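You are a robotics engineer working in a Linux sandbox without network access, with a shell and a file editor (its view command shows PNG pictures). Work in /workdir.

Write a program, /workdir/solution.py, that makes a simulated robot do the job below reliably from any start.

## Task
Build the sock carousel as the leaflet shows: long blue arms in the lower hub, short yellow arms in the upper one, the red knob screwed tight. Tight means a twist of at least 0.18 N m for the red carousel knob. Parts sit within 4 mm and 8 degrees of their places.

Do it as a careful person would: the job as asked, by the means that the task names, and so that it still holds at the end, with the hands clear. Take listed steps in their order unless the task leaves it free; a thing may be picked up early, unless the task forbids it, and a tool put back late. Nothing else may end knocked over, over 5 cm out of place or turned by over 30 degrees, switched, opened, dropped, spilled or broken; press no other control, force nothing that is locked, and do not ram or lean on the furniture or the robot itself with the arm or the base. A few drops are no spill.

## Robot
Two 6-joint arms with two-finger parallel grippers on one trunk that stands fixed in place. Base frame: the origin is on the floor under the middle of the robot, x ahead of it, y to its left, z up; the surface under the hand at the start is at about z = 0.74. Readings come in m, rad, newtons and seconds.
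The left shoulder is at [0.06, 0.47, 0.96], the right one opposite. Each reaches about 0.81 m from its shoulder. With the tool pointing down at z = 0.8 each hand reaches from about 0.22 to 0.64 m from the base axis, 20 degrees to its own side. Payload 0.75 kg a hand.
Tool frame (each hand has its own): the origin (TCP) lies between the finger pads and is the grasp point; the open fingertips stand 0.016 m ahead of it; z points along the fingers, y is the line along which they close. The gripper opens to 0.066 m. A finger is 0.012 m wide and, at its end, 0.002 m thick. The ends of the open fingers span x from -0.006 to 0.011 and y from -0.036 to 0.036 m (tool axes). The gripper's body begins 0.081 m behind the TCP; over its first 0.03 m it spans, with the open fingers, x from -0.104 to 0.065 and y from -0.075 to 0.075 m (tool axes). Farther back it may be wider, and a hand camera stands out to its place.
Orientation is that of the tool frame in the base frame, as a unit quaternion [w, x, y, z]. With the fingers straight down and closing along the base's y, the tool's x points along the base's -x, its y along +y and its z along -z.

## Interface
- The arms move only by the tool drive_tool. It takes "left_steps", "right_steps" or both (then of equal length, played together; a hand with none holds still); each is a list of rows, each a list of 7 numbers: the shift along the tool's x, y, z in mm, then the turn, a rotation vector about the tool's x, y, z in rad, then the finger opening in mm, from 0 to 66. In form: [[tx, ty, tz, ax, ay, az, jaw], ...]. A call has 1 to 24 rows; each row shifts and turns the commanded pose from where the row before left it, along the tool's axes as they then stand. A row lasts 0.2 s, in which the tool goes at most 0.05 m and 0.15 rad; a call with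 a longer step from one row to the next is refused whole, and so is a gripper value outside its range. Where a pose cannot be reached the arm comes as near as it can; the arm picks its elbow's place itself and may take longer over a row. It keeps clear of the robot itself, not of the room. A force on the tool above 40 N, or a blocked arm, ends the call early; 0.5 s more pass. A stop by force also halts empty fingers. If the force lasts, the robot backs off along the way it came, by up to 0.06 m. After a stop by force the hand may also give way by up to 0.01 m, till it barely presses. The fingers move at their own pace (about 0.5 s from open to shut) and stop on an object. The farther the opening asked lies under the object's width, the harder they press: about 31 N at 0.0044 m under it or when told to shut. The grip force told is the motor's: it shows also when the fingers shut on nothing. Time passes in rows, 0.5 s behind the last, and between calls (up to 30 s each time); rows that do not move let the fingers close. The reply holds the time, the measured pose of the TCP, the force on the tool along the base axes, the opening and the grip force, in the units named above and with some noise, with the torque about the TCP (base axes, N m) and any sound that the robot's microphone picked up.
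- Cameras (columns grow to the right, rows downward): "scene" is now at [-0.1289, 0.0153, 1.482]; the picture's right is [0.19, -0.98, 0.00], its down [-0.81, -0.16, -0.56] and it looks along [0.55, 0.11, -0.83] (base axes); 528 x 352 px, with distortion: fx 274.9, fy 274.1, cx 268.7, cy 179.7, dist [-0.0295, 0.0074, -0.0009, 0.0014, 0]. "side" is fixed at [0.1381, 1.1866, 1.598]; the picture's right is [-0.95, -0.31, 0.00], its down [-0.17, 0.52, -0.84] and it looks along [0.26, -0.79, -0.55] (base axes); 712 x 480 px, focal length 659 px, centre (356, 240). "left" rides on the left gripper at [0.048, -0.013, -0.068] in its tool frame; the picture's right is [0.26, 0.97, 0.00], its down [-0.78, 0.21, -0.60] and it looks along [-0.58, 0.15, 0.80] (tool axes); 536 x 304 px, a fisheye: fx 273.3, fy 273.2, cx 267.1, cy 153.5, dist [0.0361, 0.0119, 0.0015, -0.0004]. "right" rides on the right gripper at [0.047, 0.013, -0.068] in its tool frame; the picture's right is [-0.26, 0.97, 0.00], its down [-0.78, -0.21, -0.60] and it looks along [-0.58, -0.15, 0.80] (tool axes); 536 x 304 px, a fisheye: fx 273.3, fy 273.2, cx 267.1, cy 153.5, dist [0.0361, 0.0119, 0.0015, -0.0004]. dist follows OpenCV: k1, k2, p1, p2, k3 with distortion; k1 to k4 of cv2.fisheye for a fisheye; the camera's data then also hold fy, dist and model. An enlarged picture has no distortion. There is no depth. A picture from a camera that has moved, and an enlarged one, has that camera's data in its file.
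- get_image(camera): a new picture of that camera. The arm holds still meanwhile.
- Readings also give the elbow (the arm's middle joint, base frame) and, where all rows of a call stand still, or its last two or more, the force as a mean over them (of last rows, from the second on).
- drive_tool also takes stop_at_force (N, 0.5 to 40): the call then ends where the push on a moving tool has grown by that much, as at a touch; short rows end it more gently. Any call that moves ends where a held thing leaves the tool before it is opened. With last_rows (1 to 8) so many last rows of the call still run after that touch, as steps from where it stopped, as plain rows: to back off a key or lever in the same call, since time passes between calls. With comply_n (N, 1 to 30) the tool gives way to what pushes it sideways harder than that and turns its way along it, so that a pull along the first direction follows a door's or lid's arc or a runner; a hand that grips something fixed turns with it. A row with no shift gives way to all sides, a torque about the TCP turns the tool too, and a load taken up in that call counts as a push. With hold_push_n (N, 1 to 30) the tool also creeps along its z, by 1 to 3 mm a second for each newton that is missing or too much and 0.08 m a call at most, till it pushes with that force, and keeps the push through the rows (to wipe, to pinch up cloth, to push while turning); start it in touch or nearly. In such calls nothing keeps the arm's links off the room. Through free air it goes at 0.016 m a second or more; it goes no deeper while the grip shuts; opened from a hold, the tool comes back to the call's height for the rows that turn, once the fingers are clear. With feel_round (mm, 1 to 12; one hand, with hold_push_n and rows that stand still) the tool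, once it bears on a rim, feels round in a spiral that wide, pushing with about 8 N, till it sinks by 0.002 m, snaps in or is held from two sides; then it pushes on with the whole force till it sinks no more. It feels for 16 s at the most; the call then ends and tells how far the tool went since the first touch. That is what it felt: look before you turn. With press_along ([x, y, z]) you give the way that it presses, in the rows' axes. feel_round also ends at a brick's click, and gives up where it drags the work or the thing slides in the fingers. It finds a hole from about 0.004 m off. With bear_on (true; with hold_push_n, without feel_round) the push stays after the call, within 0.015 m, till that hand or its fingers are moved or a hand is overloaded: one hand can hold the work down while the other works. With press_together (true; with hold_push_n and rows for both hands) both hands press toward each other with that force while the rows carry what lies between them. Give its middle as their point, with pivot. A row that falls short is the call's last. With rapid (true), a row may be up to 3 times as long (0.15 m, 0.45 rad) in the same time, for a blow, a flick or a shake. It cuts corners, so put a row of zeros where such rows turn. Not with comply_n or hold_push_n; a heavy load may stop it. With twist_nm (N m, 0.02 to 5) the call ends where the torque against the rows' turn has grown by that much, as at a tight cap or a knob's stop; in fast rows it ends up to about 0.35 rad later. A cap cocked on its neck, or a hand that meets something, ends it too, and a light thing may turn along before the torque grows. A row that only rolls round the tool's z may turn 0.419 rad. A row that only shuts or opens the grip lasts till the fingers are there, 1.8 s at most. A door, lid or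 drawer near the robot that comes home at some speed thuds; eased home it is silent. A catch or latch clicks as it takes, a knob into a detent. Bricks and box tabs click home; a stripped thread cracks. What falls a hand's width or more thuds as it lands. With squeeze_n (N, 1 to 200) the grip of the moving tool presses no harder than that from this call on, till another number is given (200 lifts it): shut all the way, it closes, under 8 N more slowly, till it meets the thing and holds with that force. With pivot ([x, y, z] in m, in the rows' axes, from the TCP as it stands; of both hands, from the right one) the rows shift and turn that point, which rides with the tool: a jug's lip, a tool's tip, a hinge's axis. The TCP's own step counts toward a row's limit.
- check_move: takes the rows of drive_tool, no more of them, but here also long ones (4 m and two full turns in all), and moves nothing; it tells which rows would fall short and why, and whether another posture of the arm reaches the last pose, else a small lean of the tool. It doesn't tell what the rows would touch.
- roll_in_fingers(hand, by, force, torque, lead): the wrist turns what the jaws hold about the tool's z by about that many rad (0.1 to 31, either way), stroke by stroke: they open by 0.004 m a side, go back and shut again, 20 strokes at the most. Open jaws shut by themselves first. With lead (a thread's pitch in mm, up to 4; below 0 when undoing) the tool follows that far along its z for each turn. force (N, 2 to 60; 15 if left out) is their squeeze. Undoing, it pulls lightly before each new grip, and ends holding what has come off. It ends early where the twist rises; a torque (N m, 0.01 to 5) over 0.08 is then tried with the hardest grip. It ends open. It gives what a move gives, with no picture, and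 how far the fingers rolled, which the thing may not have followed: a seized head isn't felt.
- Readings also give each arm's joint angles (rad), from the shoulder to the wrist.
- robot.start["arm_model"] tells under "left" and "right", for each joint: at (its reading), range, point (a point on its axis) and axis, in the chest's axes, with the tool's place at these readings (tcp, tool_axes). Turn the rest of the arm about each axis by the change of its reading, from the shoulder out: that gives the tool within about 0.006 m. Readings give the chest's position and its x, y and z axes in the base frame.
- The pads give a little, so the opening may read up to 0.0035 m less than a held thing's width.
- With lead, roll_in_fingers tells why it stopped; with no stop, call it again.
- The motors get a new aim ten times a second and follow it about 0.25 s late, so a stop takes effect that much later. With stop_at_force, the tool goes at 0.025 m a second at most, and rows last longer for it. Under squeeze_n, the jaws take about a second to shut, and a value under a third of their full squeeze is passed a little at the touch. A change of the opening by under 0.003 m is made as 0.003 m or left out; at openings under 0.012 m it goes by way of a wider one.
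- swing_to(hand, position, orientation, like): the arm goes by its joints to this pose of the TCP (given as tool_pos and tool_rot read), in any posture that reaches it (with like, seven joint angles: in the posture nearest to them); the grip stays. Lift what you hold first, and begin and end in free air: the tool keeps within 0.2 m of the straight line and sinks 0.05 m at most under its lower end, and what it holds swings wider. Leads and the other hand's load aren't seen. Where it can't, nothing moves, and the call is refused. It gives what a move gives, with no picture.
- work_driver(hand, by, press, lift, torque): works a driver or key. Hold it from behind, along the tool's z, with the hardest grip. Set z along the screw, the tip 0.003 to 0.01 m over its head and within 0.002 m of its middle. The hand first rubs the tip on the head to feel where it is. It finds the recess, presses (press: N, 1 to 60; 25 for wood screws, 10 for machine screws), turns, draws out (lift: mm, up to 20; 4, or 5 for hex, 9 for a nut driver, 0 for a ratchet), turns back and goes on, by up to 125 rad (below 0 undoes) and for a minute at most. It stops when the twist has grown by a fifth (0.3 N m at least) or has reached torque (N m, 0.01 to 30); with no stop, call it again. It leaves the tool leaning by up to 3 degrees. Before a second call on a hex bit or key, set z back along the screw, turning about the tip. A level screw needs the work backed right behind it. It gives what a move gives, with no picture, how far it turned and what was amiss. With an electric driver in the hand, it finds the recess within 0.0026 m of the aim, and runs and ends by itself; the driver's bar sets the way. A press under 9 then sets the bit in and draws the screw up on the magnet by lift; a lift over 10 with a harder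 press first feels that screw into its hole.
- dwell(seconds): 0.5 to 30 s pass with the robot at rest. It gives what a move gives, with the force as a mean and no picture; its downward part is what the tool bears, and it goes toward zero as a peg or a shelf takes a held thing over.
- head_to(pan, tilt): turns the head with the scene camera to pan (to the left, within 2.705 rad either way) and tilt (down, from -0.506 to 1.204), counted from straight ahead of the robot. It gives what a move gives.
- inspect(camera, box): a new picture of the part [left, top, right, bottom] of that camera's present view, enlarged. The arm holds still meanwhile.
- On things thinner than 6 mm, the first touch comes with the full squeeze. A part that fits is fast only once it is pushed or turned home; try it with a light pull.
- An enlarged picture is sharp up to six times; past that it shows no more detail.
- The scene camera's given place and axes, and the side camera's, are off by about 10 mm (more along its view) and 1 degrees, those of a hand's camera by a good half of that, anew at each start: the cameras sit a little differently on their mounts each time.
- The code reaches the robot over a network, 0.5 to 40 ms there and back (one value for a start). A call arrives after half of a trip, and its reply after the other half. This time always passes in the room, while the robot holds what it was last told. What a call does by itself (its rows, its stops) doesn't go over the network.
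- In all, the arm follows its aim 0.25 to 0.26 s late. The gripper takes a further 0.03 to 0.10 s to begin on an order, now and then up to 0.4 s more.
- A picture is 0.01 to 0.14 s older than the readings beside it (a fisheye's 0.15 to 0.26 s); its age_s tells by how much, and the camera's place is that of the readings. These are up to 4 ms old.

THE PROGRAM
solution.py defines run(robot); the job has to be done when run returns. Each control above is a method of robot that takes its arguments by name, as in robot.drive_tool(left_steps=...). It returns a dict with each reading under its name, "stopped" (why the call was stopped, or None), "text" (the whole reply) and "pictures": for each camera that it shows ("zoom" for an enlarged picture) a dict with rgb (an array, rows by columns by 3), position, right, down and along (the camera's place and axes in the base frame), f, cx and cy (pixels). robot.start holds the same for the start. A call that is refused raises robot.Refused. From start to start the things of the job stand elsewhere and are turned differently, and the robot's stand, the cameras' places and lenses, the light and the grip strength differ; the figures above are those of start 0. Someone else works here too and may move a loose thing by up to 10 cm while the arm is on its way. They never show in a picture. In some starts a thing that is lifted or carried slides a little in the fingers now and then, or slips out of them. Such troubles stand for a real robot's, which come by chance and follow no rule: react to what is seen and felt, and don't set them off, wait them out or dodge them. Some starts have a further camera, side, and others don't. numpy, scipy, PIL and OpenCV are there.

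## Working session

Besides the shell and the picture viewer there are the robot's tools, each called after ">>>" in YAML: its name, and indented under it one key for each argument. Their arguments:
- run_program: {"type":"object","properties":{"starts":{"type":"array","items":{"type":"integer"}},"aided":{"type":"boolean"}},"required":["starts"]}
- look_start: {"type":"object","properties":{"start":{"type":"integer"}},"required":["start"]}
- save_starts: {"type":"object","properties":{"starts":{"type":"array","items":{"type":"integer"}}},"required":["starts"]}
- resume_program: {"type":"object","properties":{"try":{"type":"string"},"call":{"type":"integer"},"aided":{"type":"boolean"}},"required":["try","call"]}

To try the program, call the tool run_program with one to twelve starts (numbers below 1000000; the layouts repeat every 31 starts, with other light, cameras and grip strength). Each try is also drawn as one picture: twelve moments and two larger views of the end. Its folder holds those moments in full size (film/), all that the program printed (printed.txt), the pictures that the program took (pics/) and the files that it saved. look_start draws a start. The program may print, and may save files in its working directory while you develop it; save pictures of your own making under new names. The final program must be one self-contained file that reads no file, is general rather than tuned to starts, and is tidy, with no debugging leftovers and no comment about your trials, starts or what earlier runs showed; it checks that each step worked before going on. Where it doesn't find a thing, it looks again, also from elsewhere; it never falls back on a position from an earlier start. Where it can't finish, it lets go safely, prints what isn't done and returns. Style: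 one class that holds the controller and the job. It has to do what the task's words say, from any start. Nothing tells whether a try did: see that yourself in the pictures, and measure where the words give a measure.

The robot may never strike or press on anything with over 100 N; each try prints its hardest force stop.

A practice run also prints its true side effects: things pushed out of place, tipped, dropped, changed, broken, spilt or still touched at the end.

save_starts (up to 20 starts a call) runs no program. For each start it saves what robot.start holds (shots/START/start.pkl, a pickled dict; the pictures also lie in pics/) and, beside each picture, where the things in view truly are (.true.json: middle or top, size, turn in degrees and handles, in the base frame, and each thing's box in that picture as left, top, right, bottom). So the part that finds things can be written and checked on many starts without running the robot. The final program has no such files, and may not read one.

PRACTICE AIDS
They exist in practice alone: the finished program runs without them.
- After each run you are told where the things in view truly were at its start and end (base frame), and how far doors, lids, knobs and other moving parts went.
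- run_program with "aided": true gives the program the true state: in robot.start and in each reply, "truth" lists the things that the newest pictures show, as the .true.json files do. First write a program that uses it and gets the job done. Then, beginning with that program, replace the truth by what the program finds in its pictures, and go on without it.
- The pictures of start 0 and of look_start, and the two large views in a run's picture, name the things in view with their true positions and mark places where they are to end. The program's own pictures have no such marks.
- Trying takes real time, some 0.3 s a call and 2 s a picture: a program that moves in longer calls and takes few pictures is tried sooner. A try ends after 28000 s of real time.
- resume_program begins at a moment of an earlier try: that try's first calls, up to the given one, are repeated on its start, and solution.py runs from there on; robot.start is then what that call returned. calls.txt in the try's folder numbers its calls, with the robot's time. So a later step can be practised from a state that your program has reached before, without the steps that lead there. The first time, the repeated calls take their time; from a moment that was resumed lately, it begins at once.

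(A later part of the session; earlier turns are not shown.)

```bash
cd /workdir; cat src/30_vision.py; cat exp.py
```

```text
# ---------------------------------------------------------------------------- pictures

def shot_from(picture, pose):
    rgb = picture["rgb"].astype(np.float32)
    logs = np.log(cv2.GaussianBlur(rgb, (0, 0), 0.8) + 6)
    return Record(rgb=rgb, logs=logs, f=picture["f"], centre=np.array([picture["cx"], picture["cy"]]) - 0.5,
                  size=np.array(rgb.shape[1::-1]), pose=pose, layers={}, screens=[], doubt=(0.6, 0.15))


def camera_pose(picture):
    axes = np.transpose([picture["right"], picture["down"], picture["along"]])
    return frame(np.array(picture["position"]) * 1000, Rotation.from_matrix(axes).as_matrix())


def layer(shot, name, blur=0):
    """How far each pixel has a colour (0 to 1), is "tinted", "light" or "white", or its log colour (None)."""
    if (name, blur) not in shot.layers:
        if blur:
            image = cv2.GaussianBlur(layer(shot, name), (0, 0), blur)
        elif name is None:
            image = shot.logs
        elif name == "light":
            image = shot.logs.mean(2)
        elif name == "white":
            image = shot.logs.min(2)
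        elif name == "tinted":
            image = np.clip((np.ptp(shot.logs, axis=2) - 0.35) / 0.2, 0, 1)
        else:
            warmth = cv2.blur(np.clip(shot.logs[..., 0] - shot.logs[..., 2], 0, 0.7), (int(0.15 * shot.f),) * 2)
            sides = [shot.logs @ np.float32((a, b - a, -b)) + c * warmth + offset for a, b, c, offset in COLOURS[name]]
            image = np.clip(np.min(sides, 0) / 0.5, 0, 1)
        shot.layers[name, blur] = image
    return shot.layers[name, blur]


def pixels(shot, points):
    local = carry(inv(shot.pose), points)
    return local[..., :2] / np.maximum(local[..., 2:], 1) * shot.f + shot.centre


def inside(shot, spots, margin=4):
    return ((spots > margin) & (spots < shot.size - 1 - margin)).all(-1)


def sample(image, spots):
    spots = spots.astype(np.float32)
    return cv2.remap(image, spots[..., 0], spots[..., 1], cv2.INTER_LINEAR, borderMode=cv2.BORDER_REPLICATE)


def covered(eye, points, screens, colour=None):
    """Which points are hidden by screens, or stand before a screen of their own colour."""
    hidden = np.zeros(len(points), bool)
    rays = (points - eye) / norm(points - eye, axis=1)[:, None]
    middles = np.reshape([pose[:3, :3] @ piece.middle + pose[:3, 3] - eye for pose, piece, _ in screens], (-1, 3))
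    close = (middles @ rays.T) ** 2 > ((middles ** 2).sum(1) - [piece.radius ** 2 for _, piece, _ in screens])[:, None]
    for k in np.flatnonzero(close.any(1)):
        (pose, piece, tint), near = screens[k], close[k] & ~hidden
        hidden[near] = pierced(piece, (eye - pose[:3, 3]) @ pose[:3, :3], (points[near] - pose[:3, 3]) @ pose[:3, :3],
                               np.inf if colour and tint == colour else 0.998)
    return hidden


def screens_of(things):
    return [(thing.pose, piece, thing.shape.colour if k < thing.shape.shown else None)
            for thing in things for k, piece in enumerate(thing.shape.solids)]


def in_front(corners, relative, near=20):
    """The corners of a convex body in a pose relative to a camera, once its part behind a near plane is cut off."""
    depths = carry(relative, corners)[:, 2] - near
    front, back = depths >= 0, depths < 0
    share = depths[front, None] / (depths[front, None] - depths[back])
    cuts = corners[front, None] + share[..., None] * (corners[back] - corners[front, None])
    return np.vstack([corners[front], cuts.reshape(-1, 3)])


def outline(thing, shot, others=(), pitch=6):
    """Points in a thing's frame on its visible edges, their outward normals in the picture, and their kinds."""
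    model, eye = thing.shape, shot.pose[:3, 3]
    lines = [(piece.corners, "rim") for piece in model.solids[:model.shown]]
    local = carry(inv(thing.pose), eye)
    lines += [(corners, kind) for corners, kind in model.marks
              if (local[2] - corners[0, 2] if corners[0, 2] else -local[2]) > 0.12 * norm(local[:2])]
    found, relative = [np.zeros((0, 7))], inv(shot.pose) @ thing.pose
    for k, (corners, kind) in enumerate(lines):
        corners = in_front(corners, relative)
        if not len(corners):
            continue
        spots, depths = pixels(shot, carry(thing.pose, corners)), carry(relative, corners)[:, 2]
        first = cv2.convexHull(spots.astype(np.float32), returnPoints=False)[:, 0]
        second = np.roll(first, -1)
        sides = spots[second] - spots[first]
        lengths = norm(sides, axis=1) + 1e-9
        along = np.arange(pitch / 2, lengths.sum(), pitch)
        side = np.searchsorted(np.cumsum(lengths), along)
        rest, first, second = (np.cumsum(lengths)[side] - along) / lengths[side], first[side], second[side]
        share = (1 - rest) * depths[first] / ((1 - rest) * depths[first] + rest * depths[second])
        points = corners[first] + share[:, None] * (corners[second] - corners[first])
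        normals = (sides[:, ::-1] * (1, -1) / lengths[:, None])[side]
        found.append(np.c_[points, normals, np.full(len(side), EDGE_KINDS.index(kind)), np.full(len(side), k)])
    found = np.vstack(found)
    found = found[inside(shot, pixels(shot, carry(thing.pose, found[:, :3])))]
    world = carry(thing.pose, found[:, :3])
    depth = (world - eye) @ shot.pose[:3, 2]
    beside = world + found[:, 3:5] @ shot.pose[:3, :2].T * (2.5 * depth / shot.f)[:, None]
    beside += (eye - world) * (0.7 / depth)[:, None]
    screens, rim = screens_of([thing, *others]) + shot.screens, found[:, 5] == 0
    hidden = np.zeros(len(found), bool)
    hidden[rim] = covered(eye, beside[rim], screens, model.colour)
    hidden[~rim] = covered(eye, beside[~rim], screens)
    found = found[~hidden]
    return Record(points=found[:, :3], normals=found[:, 3:5], kinds=found[:, 5], line=found[:, 6])


def contrast(shot, colour, kinds, step, blur=0):
    """How well the step from outside to inside fits each edge point's kind, from -1 to 1."""
    def of_kind(kind):
        if kind == "dark":
            return np.clip(-step(layer(shot, "light", blur)) / 0.6, -1, 1)
        if kind == "rim" and colour:
            return step(layer(shot, colour, blur))
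        return np.minimum(norm(step(layer(shot, None, blur)), axis=-1) / 0.5, 1)

    return sum((kinds == k)[:, None] * of_kind(kind) for k, kind in enumerate(EDGE_KINDS) if k in kinds)


def find_edges(thing, shot, edge, reach):
    """The picture's edges within a reach of pixels across an outline, and their weights."""
    spots = pixels(shot, carry(thing.pose, edge.points))
    shifts = np.arange(-reach - 3, reach + 3.1, 0.5)
    probes = spots[:, None] + shifts[:, None] * edge.normals[:, None]

    def step(image):
        row = sample(image, probes)
        return (row[:, :-8] + row[:, 1:-7] + row[:, 2:-6] - row[:, 6:-2] - row[:, 7:-1] - row[:, 8:]) / 3

    fitting = np.maximum(contrast(shot, thing.shape.colour, edge.kinds, step) - 0.03, 0)
    strength = np.sqrt(fitting * norm(step(shot.rgb), axis=-1) / 150)
    shifts, each = shifts[4:-4], np.arange(len(spots))
    best = np.argmax((strength * np.exp(-0.5 * (shifts / reach) ** 2))[:, 1:-1], 1) + 1
    before, peak, after = strength[each, best - 1], strength[each, best], strength[each, best + 1]
    shift = shifts[best] + np.clip(0.25 * (before - after) / np.minimum(before - 2 * peak + after, -1e-6), -0.5, 0.5)
    return spots + shift[:, None] * edge.normals, np.clip((peak - 0.03) / 0.15, 0, 1)


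def edge_terms(thing, shot, edge, hits):
    """How far the outline lies from the found edges, and how it moves with the thing and with the camera."""
    relative = inv(shot.pose) @ thing.pose
    local = carry(relative, edge.points)
    miss = ((hits - local[:, :2] / local[:, 2:] * shot.f - shot.centre) * edge.normals).sum(1)
    slope = np.c_[edge.normals, -(edge.normals * local[:, :2]).sum(1) / local[:, 2]] * shot.f / local[:, 2:]
    own = slope @ relative[:3, :3]
    return miss, np.c_[own, np.cross(edge.points, own)], -np.c_[slope, np.cross(local, slope)]


def spread(millimetres, degrees, relative=np.eye(4)):
    """The covariance of a pose, from its doubts along the axes of a frame in which it is the relative pose."""
    lever = adjoint(relative) * np.r_[np.broadcast_to(millimetres, 3), np.radians(np.broadcast_to(degrees, 3))]
    return lever @ lever.T


def fit(things, doubts, shots, reaches=(12, 8, 5, 3, 2, 2)):
    """Moves the things, and the cameras within their doubts, till the outlines lie on the pictures' edges.

    Sets the match of each thing and picture (the share of outline that was found); gives the poses' covariance.
    """
    bodies = [*things, *shots]
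    priors = [body.pose for body in bodies]
    stiffness = inv(block_diag(*doubts, *(spread(*shot.doubt) for shot in shots)))
    for reach in reaches:
        pairs = []
        for (i, thing), (j, shot) in itertools.product(enumerate(things), enumerate(shots, len(things))):
            edge = outline(thing, shot, [other for other in things if other is not thing], 5 + reach / 2)
            rough = thing.shape.rough * shot.f / norm((thing.pose - shot.pose)[:3, 3])
            if len(edge.points):
                pairs.append((i, j, edge, rough, *find_edges(thing, shot, edge, reach + int(rough))))
        for _ in range(3):
            normal, tally = stiffness.copy(), np.zeros((len(bodies), 2))
            pull = stiffness @ np.concatenate([gap(body.pose, prior) for body, prior in zip(bodies, priors)])
            for i, j, edge, rough, hits, weights in pairs:
                miss, *slopes = edge_terms(bodies[i], bodies[j], edge, hits)
                tally[[i, j]] += (weights * (np.abs(miss) < 1.1 + rough)).sum(), len(miss)
                scale = np.hypot(0.4 * reach, rough)
                weights = weights / (1 + (miss / scale) ** 2) ** 2 / (1.25 * scale) ** 2
                slopes, index = np.hstack(slopes), np.r_[6 * i:6 * i + 6, 6 * j:6 * j + 6]
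                normal[np.ix_(index, index)] += slopes.T @ (slopes * weights[:, None])
                pull[index] += slopes.T @ (weights * miss)
            for body, step in zip(bodies, np.linalg.solve(normal, pull).reshape(-1, 6)):
                body.pose = nudge(body.pose, step)
    for body, (found, total) in zip(bodies, tally):
        body.match, body.score = found / max(total, 20), 2 * found - total
    return inv(normal)[:6 * len(things), :6 * len(things)]


def slide(thing, shots, shifts, grain, others=()):
    """For each shift of a thing, how well its outline then fits the pictures, seen at a grain in mm."""
    total, count = np.zeros(len(shifts)), np.zeros(len(shifts))
    for shot in shots:
        size = np.clip(grain * shot.f / norm(carry(thing.pose, thing.shape.middle) - shot.pose[:3, 3]), 1, 16)
        edge = outline(thing, shot, others, max(5, 2 * size))
        if not len(edge.points):
            continue
        spots = pixels(shot, carry(thing.pose, edge.points)[:, None] + shifts)
        across = edge.normals[:, None] * max(size, 1.5)

        def step(image):
            return sample(image, spots - across) - sample(image, spots + across)

        seen = inside(shot, spots, 1)
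        total += (contrast(shot, thing.shape.colour, edge.kinds, step, round(size / 2)) * seen).sum(0)
        count += (0.5 + 0.5 * seen).sum(0)
    return total / np.maximum(count, 10)


def turned(thing, turn):
    """The pose of a thing after a turn about the vertical through its middle."""
    middle = carry(thing.pose, thing.shape.middle)
    return at(*middle) @ rz(turn) @ at(*-middle) @ thing.pose


def best_move(thing, shots, shifts, turns=(0,), others=()):
    """The pose, of all with one of the shifts and turns, in which a thing fits the pictures best."""
    poses = [turned(thing, turn) for turn in turns]
    scores = np.array([slide(Record(shape=thing.shape, pose=pose), shots, shifts, 2, others) for pose in poses])
    scores -= 0.002 * norm(shifts, axis=1) + 0.001 * np.minimum(np.abs(turns), 9)[:, None]
    turn, shift = np.unravel_index(scores.argmax(), scores.shape)
    return at(*shifts[shift]) @ poses[turn]


def across(shot, thing, span):
    """Shifts of a thing square to the line of sight."""
    return grid(span, 1.5) @ swing_onto(UP, carry(thing.pose, thing.shape.middle) - shot.pose[:3, 3])[:3, :3].T


def register(things, options, shots, span=12, tie=0.1):
    """Gives things that set of poses, and the cameras those shifts, with which they fit the pictures best.

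    The things but the first may lie off their poses, at a cost for each mm.
    """
    results = []
    for poses in options:
        trial = [Record(shape=thing.shape, pose=pose) for thing, pose in zip(things, poses)]
        total, moves = -0.02 * norm(gap(things[0].pose, poses[0])[3:]), []
        for shot in shots:
            shifts = across(shot, trial[0], span)
            first, *rest = [slide(one, [shot], shifts, 2, [other for other in trial if other is not one]) for one in trial]
            costs = tie * cdist(shifts, shifts)
            scores = first + sum((score - costs).max(1) for score in rest) - 0.003 * norm(shifts, axis=1)
            total, moves = total + scores.max(), moves + [shifts[scores.argmax()]]
        results.append((total, poses, moves))
    _, poses, moves = max(results, key=lambda result: result[0])
    for thing, pose in zip(things, poses):
        thing.pose = pose
    for shot, move in zip(shots, moves):
        shot.pose = at(*-move) @ shot.pose


def grid(span, pitch):
    steps = np.arange(-(span // pitch), span // pitch + 1) * pitch
    return block(steps, steps, (0,))


def boxes_over(spots, size, most, aspect):
    """Boxes within a picture of a size, at most about so many pixels high, that together hold the spots."""
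    low, high = np.clip(spots.min(0), 0, size), np.clip(spots.max(0), 0, size)
    counts = np.maximum(np.ceil((high - low) / (aspect, 1) / most), 1).astype(int)
    half = np.clip((((high - low) / counts + 10) / (aspect, 1)).max(), 60, size[1]) / 2 * np.array([aspect, 1])
    middles = [np.clip(low + (high - low) * (np.array(k) + 0.5) / counts, half, size - half) for k in np.ndindex(*counts)]
    return [[int(value) for value in (*(middle - half), *(middle + half))] for middle in middles]
"dev: logging subclass"
from dev import *
import tru
from t10 import report
import builtins,resource
core.print=lambda *a: log('PRINT',*a,[f.name for f in traceback.extract_tb(sys.exc_info()[2]) if f.filename.endswith('core.py')][1:] if sys.exc_info()[0] else '')
core.ATTEMPTS=5
D=[1,1,1,57.3,57.3,57.3]
class Dev(CarouselBuilder):
    n=0
    def snap(self,*a,**k):
        s=super().snap(*a,**k); Dev.n+=1; s.n=Dev.n; return s
    def overview(self,*a,**k):
        s=super().overview(*a,**k); Dev.n+=1; s.n=Dev.n; return s
    def save(self,things,shots,tag):
        for s in shots: cv2.imwrite(f'{s.n:03d}_{tag}.jpg'.replace(' ',''),draw(things,s))
    def locate(self,thing,shots,*a,**k):
        p=thing.pose; m=super().locate(thing,shots,*a,**k); shots=[shots]; log(' locate',shots[0].n,thing.shape.kind,'%.2f %d'%(m,thing.score),thing.pose[:3,3],gap(p,thing.pose)*D); self.save([thing],shots,thing.shape.kind); return m
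    def swing(self,hand,q):
        try: super().swing(hand,q)
        except self.robot.Refused:
            o=self.other(hand); log(' refused',hand.name,hand.q.round(),'->',q.round(),forward(hand,q)[:3,3].round(),'room %.0f'%self.room(hand,q,self.arm_points(o)),'other',o.q.round()); raise
    def creep(self,hand,point,target,*a):
        e=target-carry(hand.pose,point); a0=forward(hand,hand.aim)[:3,3]; m=super().creep(hand,point,target,*a); log('  creep',e.round(1),'cmd',(forward(hand,hand.aim)[:3,3]-a0).round(1),'->',m.round(1),'F',self.reply[hand.name+'_contact_force'],'ex %.1f'%norm(self.excess(hand))); return m
    def leaves_room(self,hand,task):
        r=super().leaves_room(hand,task); r or log('NOROOM',hand.name); return r
    def bottom_out(self,hand,thing,grasp):
        p=hand.pose; super().bottom_out(hand,thing,grasp); grasp.deeper.any() and log(' deeper',(hand.pose-p)[:3,3].round(1))
    def sink(self,hand,tip,steps,*a,**k):
        z=hand.pose[2,3]; c=self.robot.n; r=super().sink(hand,tip,steps,*a,**k); log(' sink',r,'%.1f of %.1f'%(z-hand.pose[2,3],sum(steps)),'extra calls',self.robot.n-c-len(steps)); return r
    def glide(self,hand,goal,*a,**k):
        r=super().glide(hand,goal,*a,**k); log('  glide',hand.name,goal[:3,3].round(),'miss',(goal[:3,3]-hand.pose[:3,3]).round(1),np.degrees(gap(hand.pose,goal)[3:]).round(1),'q',hand.q.round(0),'F',self.reply[hand.name+'_contact_force'],'w %.1f'%hand.width); return r
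    def set_jaw(self,hand,*a):
        p=hand.pose; super().set_jaw(hand,*a)
        if a[0]==0 or len(a)>1: log('  jaw',hand.name,a,'%.1f'%hand.width,self.reply[hand.name+'_grasp_force'],(hand.pose[:3,3]-p[:3,3]).round(1))
    def spy_fit(self,f,*a,**k):
        old=core.fit; seen=[]
        def g(things,d,shots,*b): r=old(things,d,shots,*b); seen.append((things,shots)); return r
        core.fit=g
        try: return f(*a,**k),seen[-1]
        finally: core.fit=old
    def observe(self,hand,task,shots,steady=False):
        p,w=hand.held.pose,task.work.pose; c=[s.pose for s in shots]
        pickle.dump(dict(shots=[pack(s)|dict(rgb=cv2.imencode('.jpg',s.rgb.clip(0,255).astype(np.uint8),[1,96])[1],doubt=s.doubt,screens=[(a,k,t) for a,k,t in s.screens if len(k.corners)<17]) for s in shots],part=(hand.held.name,p),work=(task.work.name,w),arms=[(a.name,a.pose) for a in task.work.arms.values()],pivots=self.pivots(hand),steady=steady),open(f'obs_{shots[-1].n:03d}.pkl','wb'))
        r,((part,work),_)=self.spy_fit(super().observe,hand,task,shots,steady); self.save([part,work],shots,'obs')
        log(' observe',[s.n for s in shots],r,'%.2f %.2f'%(part.match,work.match),np.array([s.match for s in shots]),'part',(gap(p,part.pose)*D).round(1),'work',(work.pose[:3,3]-w[:3,3]).round(1),np.degrees(gap(w,work.pose)[3:]).round(1),'cam',*[(s.pose-a)[:3,3].round(1) for s,a in zip(shots,c)],'sep %.0f'%angle(shots[0].pose[:3,3]-w[:3,3]-(238*UP if task.work is self.foot else 0),shots[-1].pose[:3,3]-w[:3,3]-(238*UP if task.work is self.foot else 0)),'tip',(carry(inv(task.goal()),carry(part.pose,task.tip))-task.tip).round(1)); return r
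    def height_of(self,part,task,shot):
        c=shot.pose; r,(pair,_)=self.spy_fit(super().height_of,part,task,shot); self.save(pair,[shot],'conf'); log(' height',shot.n,part.name,r and round(r,1),np.array([t.match for t in pair]),'cam',(shot.pose-c)[:3,3].round(1)); return r
    def confirm(self,part):
        r=super().confirm(part); log('confirm',part.name,r); return r
    def refit(self,hand,thing,tilt):
        p=thing.pose; old=self.snap; keep=[]
        def sn(*a,**k): keep.append(old(*a,**k)); return keep[-1]
        self.snap=sn
        try: super().refit(hand,thing,tilt)
        finally: del self.snap
        self.save([thing],keep,'grip'); log(' grip',keep[0].n,(gap(p,thing.pose)*D).round(1))
    def roll(self,hand,*a,**k):
        r=super().roll(hand,*a,**k); R=self.reply; n=hand.name; log(' roll',a,'q6 %.1f'%hand.q[5],hand.pose[:3,3].round(1),'F',R[n+'_contact_force'],'T',R[n+'_wrist_torque'],'w %.1f'%hand.width); return r
    def press_home(self,arm): p=arm.proud; super().press_home(arm); log('PRESS %.1f -> %.1f'%(p,arm.proud))
    def put_down(self,hand): t=hand.held; super().put_down(hand); log('PUT',t.name,t.pose[:3,3].round(),'tilt %.0f'%angle(t.pose[:3,2],UP))
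    def choose_site(self): s=super().choose_site(); log('site',self.foot.pose[:3,3].round(),s.round(),[int(norm((s-h.shoulder)[:2])) for h in self.hands]); return s
    def plan_fetch(self,thing,later):
        t=time.process_time(); p=super().plan_fetch(thing,later); log('plan',thing.name,thing.pose[:3,3].round(),p and (p.hand.name,p.last.name,p.grasp.style[:4],p.final.style[:4],'room %.1f cost %.0f'%(p.room,p.cost),p.q.round()),'%.1fs'%(time.process_time()-t)); return p
    def enter(self,hand,task):
        log('enter',hand.name,hand.held.name,' '.join('%s=%s'%(k,np.round(v)) for k,v in vars(task.way).items())); return super().enter(hand,task)
    def meeting(self,g,*a):
        t=time.process_time(); q=super().meeting(g,*a); log('meeting',q.round(),forward(g,q)[:3,3].round(),'%.1fs'%(time.process_time()-t)); return q
    def survey(self,hand):
        t=time.process_time(); shots=super().survey(hand); self.save(self.things+self.boards,shots,'survey'); pickle.dump([pack(s)|dict(screens=s.screens) for s in shots],open(f'survey_{hand.name}.pkl','wb')); log('survey',[s.size for s in shots],[int(s.f) for s in shots],'%.0fs'%(time.process_time()-t)); return shots
    def first_look(self):
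        s=super().first_look(); pickle.dump(pack(s)|dict(screens=s.screens),open('scene.pkl','wb')); log('rough',self.front,report(self,start_no())); return s
    def calibrate_all(self,shot):
        e=self.eye; super().calibrate_all(shot); log('eye',gap(e,self.eye)*D,self.front); log('cal',[(h.offset,gap(h.nominal,h.mount)[:3]) for h in self.hands],np.array([s.miss for s in self.sightings]))
    def prepare(self):
        super().prepare(); log('fine',report(self,start_no(),False),np.array([x.match for x in self.boards]))
    def search(self,name,shots,region):
        t=super().search(name,shots,region)
        if region.sum()<2000 or self.lost:
            self.save([t],shots,'exam'); log(' examine',shots[0].n,name,'%.2f'%t.match,t.pose[:3,3].round(1),'hd %.0f tilt %.0f'%(heading(t.pose[:3,0]),angle(t.pose[:3,2],UP)))
        return t
    def turn_hub(self,hub,turn):
        p=hub.pose; log('turn',turn); super().turn_hub(hub,turn); log(' turned %.1f'%heading((inv(p)@hub.pose)[:3,0]))
    def find_turn(self,hand,hub):
        old=core.fit; t=time.process_time()
        def f(things,d,shots,*a):
            r=old(things,d,shots,*a); self.save(things,shots,'turn'); log(' find_turn',shots[0].n,np.array([x.match for x in things]),np.array([heading(x.pose[:3,0])%72 for x in things]).round(1)); return r
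        core.fit=f
        try: super().find_turn(hand,hub)
        finally: core.fit=old
    def checkpoint(self,tag):
        r=self.robot; rep=self.reply; tr=self.troubles; tasks=[(t,t.task) for t in self.things+self.lost]; self.robot=self.reply=self.troubles=None
        for t,_ in tasks: t.task=None
        pickle.dump((self,Dev.n),open(f'cp_{tag}.pkl','wb')); self.robot=r; self.reply=rep; self.troubles=tr
        for t,k in tasks: t.task=k
        log('CHECKPOINT',tag,'call',r.n,'t',rep['time'],'real %.0f cpu %.0f mem %d'%(time.time()-r.t0,time.process_time(),resource.getrusage(0).ru_maxrss//1024))
def start_no(): return int(os.getcwd().split('start')[-1].split('_')[0])
def resume(robot,run,tag):
    b,Dev.n=pickle.load(open(f'/workdir/runs/{run}/cp_{tag}.pkl','rb')); r=Spy(robot); now=robot.start; r.start=pickle.load(open(f'/workdir/runs/{run}/start.pkl','rb')); pickle.dump(r.start,open('start.pkl','wb')); b.robot=r; b.troubles=(RuntimeError,r.Refused); b.note(now)
    for t in b.things+b.boards+b.lost: t.shape=SHAPES[t.name]
    return b
def go(robot,run=None,tag=None,last=99):
    try:
        if run: b=resume(robot,run,tag)
        else: b=Dev(Spy(robot)); pickle.dump(robot.start,open('start.pkl','wb'))
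        for k,step in enumerate(b.steps()):
            if run and k<=tag: continue
            if k>last: break
            log('STEP',k,step[0]); b.persist(*step[1:]); b.checkpoint(k)
        if last==99: b.stand_clear()
        log('DONE')
        return b
    except Exception: log('FAILED',traceback.format_exc())
```

```bash
cd /workdir; cat src/40_motion.py; cat src/50_looking.py
```

```text
class CarouselBuilder:
    """Finds the parts, calibrates both arms on them, and builds the carousel."""

    def __init__(self, robot):
        self.robot, self.troubles = robot, (RuntimeError, robot.Refused)
        self.hands = self.left, self.right = [self.new_hand(name) for name in ("left", "right")]
        self.things, self.boards, self.sightings, self.lost = [], [], [], []
        self.front, self.eye, self.foot, self.site = np.array([300.0, 0, TABLE]), None, None, None
        self.sides, self.settled = np.array([-580.0, 580]), False
        self.random, self.daring, self.sag = np.random.default_rng(0), 0, 0
        self.note(robot.start)

    def new_hand(self, name):
        start = self.robot.start
        hand = hand_from(start["arm_model"][name], np.array(start["chest position"]))
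        hand.name, hand.side = name, np.sign(hand.shoulder[1])
        hand.mount = hand.nominal = inv(tool_reading(start, name)) @ camera_pose(start["pictures"][name])
        hand.offset, hand.band, hand.slack = np.zeros(6), np.zeros((2, 6)), np.zeros(6)
        hand.aim = hand.held = hand.grip = hand.grasp = hand.exit = None
        hand.jaw, hand.span = 66.0, 0
        return hand

    # ------------------------------------------------------------------------ moving

    def note(self, reply):
        """Takes over the readings of a reply."""
        self.reply, self.rested = reply, False
        for hand in self.hands:
            joints = hand.zero + hand.sign * np.degrees(reply[hand.name + "_joint angles"])[hand.moving]
            hand.read = joints + joint_step(hand, joints, gap(forward(hand, joints), tool_reading(reply, hand.name)), 2)
            hand.width = reply[hand.name + "_width"] * 1000
            self.update(hand)

    def check(self, reply):
        """Takes over the reply to a move, and raises if the move was cut short or a part slipped out."""
        self.note(reply)
        for hand in self.hands:
            if hand.held and hand.width < hand.span - 4:
                thing, hand.held = hand.held, None
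                self.miss(thing, "slipped out of the fingers")
        if reply["stopped"] or " short" in reply["text"] or " leant " in reply["text"]:
            raise RuntimeError(reply["stopped"] or "a move was hindered")

    def miss(self, thing, why):
        self.things.remove(thing)
        self.lost.append(thing)
        raise RuntimeError("the %s %s" % (thing.name, why))

    def update(self, hand):
        hand.q = hand.read + hand.offset
        hand.pose = forward(hand, hand.q)
        if hand.held:
            hand.held.pose = hand.pose @ hand.grip

    def rest(self):
        if not self.rested:
            self.check(self.robot.dwell(seconds=0.5))
            self.rested = True

    def lead(self, hand, q, way):
        """The command that brings the joints to q against sag and friction when they move the given ways."""
        low, high = friction_band(hand, q) + hand.band
        return q - hand.offset + (low + high) / 2 + way * (high - low) / 2

    def learn(self, hand, moved):
        """Learns the friction from where the joints that moved freely came to rest."""
        for joint in np.flatnonzero(np.abs(moved) > 0.05):
            way = np.sign(moved[joint])
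            miss = np.clip((hand.aim - self.lead(hand, hand.q, way))[joint], -0.4, 0.4)
            hand.band[:, joint] += miss * np.array([0.3, 0.15])[::-int(way)]

    def swing(self, hand, q):
        """One move along a straight line in joint space."""
        way = np.clip((q - hand.q) / 0.3, -1, 1)
        aim = np.clip(self.lead(hand, q, way), hand.low, hand.high)
        pose, like = forward(hand, aim), np.zeros(7)
        like[hand.moving] = np.radians((aim - hand.zero) * hand.sign)
        self.check(self.robot.swing_to(
            hand=hand.name, position=(pose[:3, 3] / 1000).tolist(), like=like.tolist(),
            orientation=np.roll(Rotation.from_matrix(pose[:3, :3]).as_quat(), 1).tolist()))
        hand.aim, hand.slack = aim, way * self.play(hand)

    def drive(self, hand, aims):
        """Plays commanded joint angles as rows."""
        rows, pose = [], forward(hand, hand.aim)
        for aim in aims:
            first, goal = pose, forward(hand, aim)
            step = gap(first, goal)
            count = int(max(norm(step[:3]) / 45, norm(step[3:]) / 0.14)) + 1
            for k in range(1, count + 1):
                following = between(first, goal, k / count)
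                rows.append([*gap(pose, following).tolist(), float(hand.jaw)])
                pose = following
        for k in range(0, len(rows), 24):
            self.check(self.robot.drive_tool(**{hand.name + "_steps": rows[k:k + 24]}))
        hand.aim = aims[-1]

    def follow(self, hand, path, free=True):
        """Moves through joint angles, a row for each."""
        before = hand.q
        ways = np.clip(np.diff([before, *path], axis=0) * len(path) / 0.2, -1, 1)
        self.drive(hand, [self.lead(hand, q, way) for q, way in zip([before, *path], [ways[0], *ways])])
        hand.slack = ways[-1] * self.play(hand)
        if free:
            self.learn(hand, (hand.q - before) * (ways[-1] == np.sign(hand.q - before)))

    def play(self, hand):
        """Half the width of the band in which each joint sticks."""
        low, high = friction_band(hand, hand.q) + hand.band
        return np.maximum(high - low, 0.1) / 2

    def excess(self, hand):
        """How much farther the command has run ahead of the hand than friction explains: the hand presses that way."""
        free = np.clip(hand.aim, self.lead(hand, hand.q, -1), self.lead(hand, hand.q, 1))
        return (forward(hand, hand.aim) - forward(hand, free))[:3, 3]

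    def shift(self, hand, vector, pitch=4.0):
        """Shifts the command without turning it, which the arm follows more finely than a turn."""
        command, before = forward(hand, hand.aim), hand.q
        options = postures(hand, at(*vector) @ command)
        if not options:
            raise RuntimeError("a shift is out of reach")
        count = min(int(norm(vector) / pitch) + 1, 24)
        row = [*(command[:3, :3].T @ vector / count).tolist(), 0, 0, 0, float(hand.jaw)]
        self.check(self.robot.drive_tool(**{hand.name + "_steps": [row] * count}))
        aim = min(options, key=lambda option: np.abs(option - hand.aim).max())
        moved, play = hand.q - before, self.play(hand)
        hand.slack = np.clip(hand.slack + aim - hand.aim - moved, -play, play)
        along = (np.abs(moved) > 0.08) & (moved * (aim - hand.aim) > 0)
        hand.slack[along], hand.aim = (np.sign(moved) * play)[along], aim

    def creep(self, hand, point, target, pitch=4.0):
        """Shifts the command so that a point of the tool's frame gets to a target, taking up the joints' play."""
        motion, play = jacobian(hand, hand.q), self.play(hand)
        effect = hand.pose[:3, :3] @ (adjoint(at(*point)) @ motion)[:3]
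        rates = np.transpose([joint_step(hand, hand.q, np.r_[axis, 0, 0, 0]) for axis in hand.pose[:3, :3]])
        vector = error = target - carry(hand.pose, point)
        for _ in range(80):
            taken = hand.slack + rates @ vector
            vector = vector + 0.4 * (error - effect @ (taken - np.clip(taken, -play, play)))
        self.shift(hand, vector, pitch)
        return target - carry(hand.pose, point)

    def line(self, hand, q, goal, pitch):
        """Joint angles along the straight line from a posture to a tool pose, or None."""
        first, path = forward(hand, q), []
        step = gap(first, goal)
        count = int(max(norm(step[:3]), norm(step[3:]) * 150) / pitch) + 1
        for k in range(1, count + 1):
            options = postures(hand, between(first, goal, k / count))
            q, last = min(options, key=lambda option: np.abs(option - q).max(), default=q + 360), q
            if np.abs(q - last).max() > 4 + pitch or (q < hand.low + 1).any() or (q > hand.high - 1).any():
                return None
            path.append(q)
        return path

    def glide(self, hand, goal, pitch=12, free=True):
        """Moves the tool straight to a pose, a pitch in mm for each row."""
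        path = self.line(hand, hand.q, goal, pitch)
        if path is None:
            raise RuntimeError("a straight move is out of reach")
        self.follow(hand, path, free)

    def set_jaw(self, hand, opening, squeeze=200):
        hand.jaw = opening
        self.note(self.robot.drive_tool(**{hand.name + "_steps": [[0, 0, 0, 0, 0, 0, float(opening)]] * 2},
                                        squeeze_n=squeeze))

    def open(self, hand):
        if min(hand.jaw, hand.width + 2) < 66:
            self.set_jaw(hand, 66)

    # ------------------------------------------------------------------------ keeping clear

    def obstacles(self, hand, but=(), other=None):
        """Points on all that a hand could meet, with the other hand in a posture or where it is."""
        clouds = [carry(thing.pose, thing.shape.points) for thing in self.things + self.boards
                  if thing is not hand.held and thing not in but]
        return np.vstack([*clouds, LEAFLET_ROOM + self.front, self.arm_points(self.other(hand), other)])

    def arm_points(self, hand, q=None):
        _, elbow, _, tool = links(hand, hand.q if q is None else q)
        return np.vstack([carry(tool, hand_points(opening(hand))), carry(elbow, FOREARM_POINTS)])

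    def other(self, hand):
        return self.right if hand is self.left else self.left

    def floor(self, points):
        """The height of the table, a board or the robot's stand under points, less the sag of the thing to be taken."""
        level = np.where(points[:, 0] < STAND_FRONT, STAND_TOP, TABLE)
        for board in self.boards:
            over = (np.abs(carry(inv(board.pose), points)[:, :2]) < board.shape.half).all(1)
            level[over] = TABLE + BOARD_TOP
        return level + self.sag

    def clearance(self, hand, q, cloud, jaw, load=None, limit=60.0):
        """The least room that the arm, its hand and what it carries have in a posture."""
        _, elbow, wrist, tool = links(hand, q)
        bodies = hand_bodies(jaw, load)
        room = room_round(bodies, carry(inv(tool), cloud), limit)
        corners = np.vstack([carry(tool @ pose, piece.corners) - pad * UP for pose, piece, pad in bodies]
                            + [wrist[:3, 3] - WRIST_RADIUS * UP])
        along = carry(inv(elbow), cloud)
        along[:, 2] -= np.clip(along[:, 2], 0, hand.fore)
        return min(room, (corners[:, 2] - self.floor(corners)).min(), norm(along, axis=1).min() - WRIST_RADIUS)

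    def room(self, hand, q, cloud):
        """The clearance of a hand as it is, with what it holds."""
        return self.clearance(hand, q, cloud, opening(hand), hand.held and Record(shape=hand.held.shape, grip=hand.grip))

    def passable(self, hand, a, b, cloud, margin):
        """Whether the line in joint space keeps a margin, which may be less near its ends."""
        poses = [forward(hand, a + (b - a) * share) for share in np.linspace(0, 1, 5)]
        length = sum(norm(gap(p, q) * (1, 1, 1, 130, 130, 130)) for p, q in zip(poses, poses[1:])) + 1
        first, last, done = self.room(hand, a, cloud), self.room(hand, b, cloud), 8
        while done < length:
            spare = self.room(hand, a + (b - a) * done / length, cloud) - min(
                margin, first - 3 + 0.15 * done, last - 3 + 0.15 * (length - done))
            if spare < 0:
                return False
            done += 10 + spare
        return last > 0

    def shifted(self, hand, q, shifts):
        """The postures next to one in which the tool is shifted, as far as there are any."""
        found = []
        for shift in shifts:
            options = postures(hand, at(*shift) @ forward(hand, q))
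            options = [option for option in options if (option > hand.low + 3).all() and (option < hand.high - 3).all()]
            found += sorted(options, key=lambda option: np.abs(option - q).max())[:1]
        return found

    def ways_out(self, hand, q, cloud):
        """Postures above and behind one, and beside it where there is most room."""
        pose = forward(hand, q)
        home = unit((hand.shoulder - pose[:3, 3]) * (1, 1, 0))
        shifts = [rise * UP + back * home for rise, back in ((60, 0), (130, 30), (60, 90), (220, 90))]
        found = self.shifted(hand, q, [*shifts, 10 * UP - 70 * pose[:3, 2]])
        if self.room(hand, q, cloud) < 25:
            aside = max(self.shifted(hand, q, ring(40, 15, 12)), default=q, key=lambda via: self.room(hand, (q + via) / 2, cloud))
            found += [aside, *self.shifted(hand, aside, shifts[1:])]
        return found

    def route(self, hand, goal, margin=25, scatter=0):
        """Postures through which the hand gets to a goal in free air, or None."""
        cloud = self.obstacles(hand)
        if self.passable(hand, hand.q, goal, cloud, margin):
            return [goal]
        park = self.park_posture(hand)
        vias = [via for q in (hand.q, goal, (hand.q + goal) / 2) for via in self.ways_out(hand, q, cloud)]
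        vias += [via for q in (hand.q, goal) for via in self.shifted(hand, q, self.random.normal(15 * UP, 45, (scatter, 3)))]
        vias += [park, np.r_[park[:5], hand.q[5]], np.r_[park[:5], goal[5]]]
        nodes = [hand.q, goal, *(via for via in vias if self.room(hand, via, cloud) > margin)]
        pace = np.array([1, 1, 1, 0.5, 0.5, 0.3])
        costs = np.array([[np.abs((a - b) * pace).max() + 15 for b in nodes] for a in nodes])
        costs[0, 1], checked = np.inf, set()
        while True:
            lengths, previous = dijkstra(costs, indices=0, return_predecessors=True)
            if np.isinf(lengths[1]):
                return None
            way = [1]
            while way[0]:
                way.insert(0, previous[way[0]])
            for i, j in zip(way, way[1:]):
                if (i, j) not in checked and not self.passable(hand, nodes[i], nodes[j], cloud, margin):
                    costs[i, j] = np.inf
                    break
                checked.add((i, j))
            else:
                return [nodes[i] for i in way[1:]]

    def travel(self, hand, goal, polite=True):
        """Goes to a posture through free air; the other hand makes way if it has to and is empty."""
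        other = self.other(hand)
        polite = polite and not other.held and np.abs(other.q - self.park_posture(other)).max() > 5
        crowded = polite and self.room(hand, goal, self.arm_points(other)) < 24
        way = None if crowded else self.route(hand, goal)
        if way is None and polite:
            self.park(other)
        way = way or self.route(hand, goal) or self.route(hand, goal, 10) or self.route(hand, goal, 10, 20)
        if way is None:
            raise RuntimeError("no free way for the %s hand" % hand.name)
        for goal in way:
            self.leg(hand, goal)

    def leg(self, hand, goal):
        """Follows a line in joint space, in halves where the robot would not take it in one swing."""
        places = np.array([forward(hand, q)[:3, 3] for q in np.linspace(hand.q, goal, 9)])
        bulge = norm(places - np.linspace(places[0], places[-1], 9), axis=1).max()
        if bulge < 130 and places[:, 2].min() > min(places[0, 2], places[-1, 2]) - 30:
            try:
                return self.swing(hand, goal)
            except self.robot.Refused:
                if np.abs(goal - hand.q).max() < 15:
                    raise
        self.leg(hand, (hand.q + goal) / 2)
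        self.leg(hand, goal)

    def park_posture(self, hand):
        return inverse(hand, at(300, hand.shoulder[1] + 60 * hand.side, 1030) @ rz(15 * hand.side) @ ry(170))

    def park(self, hand):
        if np.abs(hand.q - self.park_posture(hand)).max() > 3:
            self.travel(hand, self.park_posture(hand), False)

    # ------------------------------------------------------------------------ looking

    def screens(self, *hands):
        """The robot's hands and forearms, which hide things from the cameras."""
        found = []
        for hand in hands or self.hands:
            found += [(pose, piece, None) for pose, piece in zip(finger_poses(hand.pose, hand.width), FINGERS)]
            found += [(hand.pose, piece, None) for piece in HAND_BODY[:3]]
            found.append((links(hand, hand.q)[1], FOREARM, None))
        return found

    def enlarged(self, camera, spots, most):
        lens = self.robot.start["pictures"][camera]
        boxes = boxes_over(spots * lens["f"] + (lens["cx"], lens["cy"]), np.array(lens["rgb"].shape[1::-1]), most,
                           1.5 if camera == "scene" else 1)
        self.rest()
        return stitched([self.robot.inspect(camera=camera, box=box)["pictures"]["zoom"] for box in boxes])

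    def snap(self, hand, points, margin=12, most=300):
        """An enlarged picture from a hand's camera that holds the points."""
        self.rest()
        pose = hand.pose @ hand.mount
        local = (carry(inv(pose), points)[:, None] + ring(margin, 0, 8)).reshape(-1, 3)
        aside = norm(local[:, :2], axis=1, keepdims=True)
        spots = local[:, :2] / aside * np.minimum(np.arctan2(aside, local[:, 2:]), 0.9)
        shot = shot_from(self.enlarged(hand.name, spots, most), pose)
        shot.hand, shot.read, shot.screens, shot.points = hand, hand.read, self.screens(), points
        return shot

    def overview(self, points, margin=15):
        """An enlarged picture from the scene camera that holds the points."""
        local = (carry(inv(self.eye), points)[:, None] + ring(margin, 0, 8)).reshape(-1, 3)
        shot = shot_from(self.enlarged("scene", local[:, :2] / local[:, 2:], 85), self.eye)
        shot.screens, shot.doubt = self.screens(), (1.0, 0.05)
        return shot

    def viewpoint(self, hand, points, span, bearing, rise, roll=None, extra=np.zeros((0, 3)), screens=(), unlike=()):
        """A free posture from which the hand's camera sees points from about a bearing and an elevation."""
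        cloud, target = np.vstack([self.obstacles(hand), extra]), (points.min(0) + points.max(0)) / 2
        sight, options = unit(hand.mount[:3, :3] @ (0, -0.17, 1)), []
        held = swing_onto(sight, UP) @ at(*-hand.mount[:3, 3])
        for turn, tilt, far in itertools.product(range(-80, 81, 20), (0, -12, 12, -25), (1, 1.3)):
            view = at(*target) @ rz(bearing + turn) @ ry(-90 - min(rise + tilt, 90)) @ at(z=-span * far)
            cost = abs(turn) * np.cos(np.radians(rise)) + abs(tilt) + 40 * (far - 1)
            cost += sum(4 * max(55 - angle(view[:3, 2], target - shot.pose[:3, 3]), 0) for shot in unlike)
            for spin in range(-180, 180, 24):
                q = inverse(hand, view @ rz(spin) @ held, 8)
                if q is not None:
                    effort = np.abs(q - hand.q).max() / 6 if roll is None else abs(q[5] - roll)
                    options.append((cost + effort + abs(q[3]) / 6, q))
        best, least = None, np.inf
        for cost, q in sorted(options, key=lambda option: option[0]):
            if cost > least:
                break
            cost += 150 * self.hidden(hand, q, points, screens)
            if cost < least and self.room(hand, q, cloud) > 25:
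                best, least = q, cost
        return best

    def hidden(self, hand, q, points, screens=()):
        """The share of points that a hand's camera would not see from a posture."""
        tool = forward(hand, q)
        camera = tool @ hand.mount
        fingers = [(pose, piece, None) for pose, piece in zip(finger_poses(tool, hand.jaw - 4), FINGERS)]
        local = carry(inv(camera), points)
        return (covered(camera[:3, 3], points, [*fingers, *screens]) | (np.abs(local[:, 1]) > 0.55 * local[:, 2])).mean()

    def look(self, hand, points, span, bearing, rise, margin=12, most=300, **options):
        """Takes a hand's camera to see points; gives its picture, or None where it cannot get to."""
        q = self.viewpoint(hand, points, span, bearing, rise, **options)
        if q is None:
            return None
        self.travel(hand, q)
        return self.snap(hand, points, margin, most)

    def locate(self, thing, shot, span, turns=(0,), doubt=(8, 6)):
        """Searches a thing within a span of where it is expected, and fits it to a picture."""
        thing.pose = best_move(thing, [shot], grid(span, 2.5), turns)
        fit([thing], [spread(*doubt, placed(thing.pose, 0))], [Record(**vars(shot))], (20, 14, 10, 6, 4, 3, 2))
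        return thing.match
```

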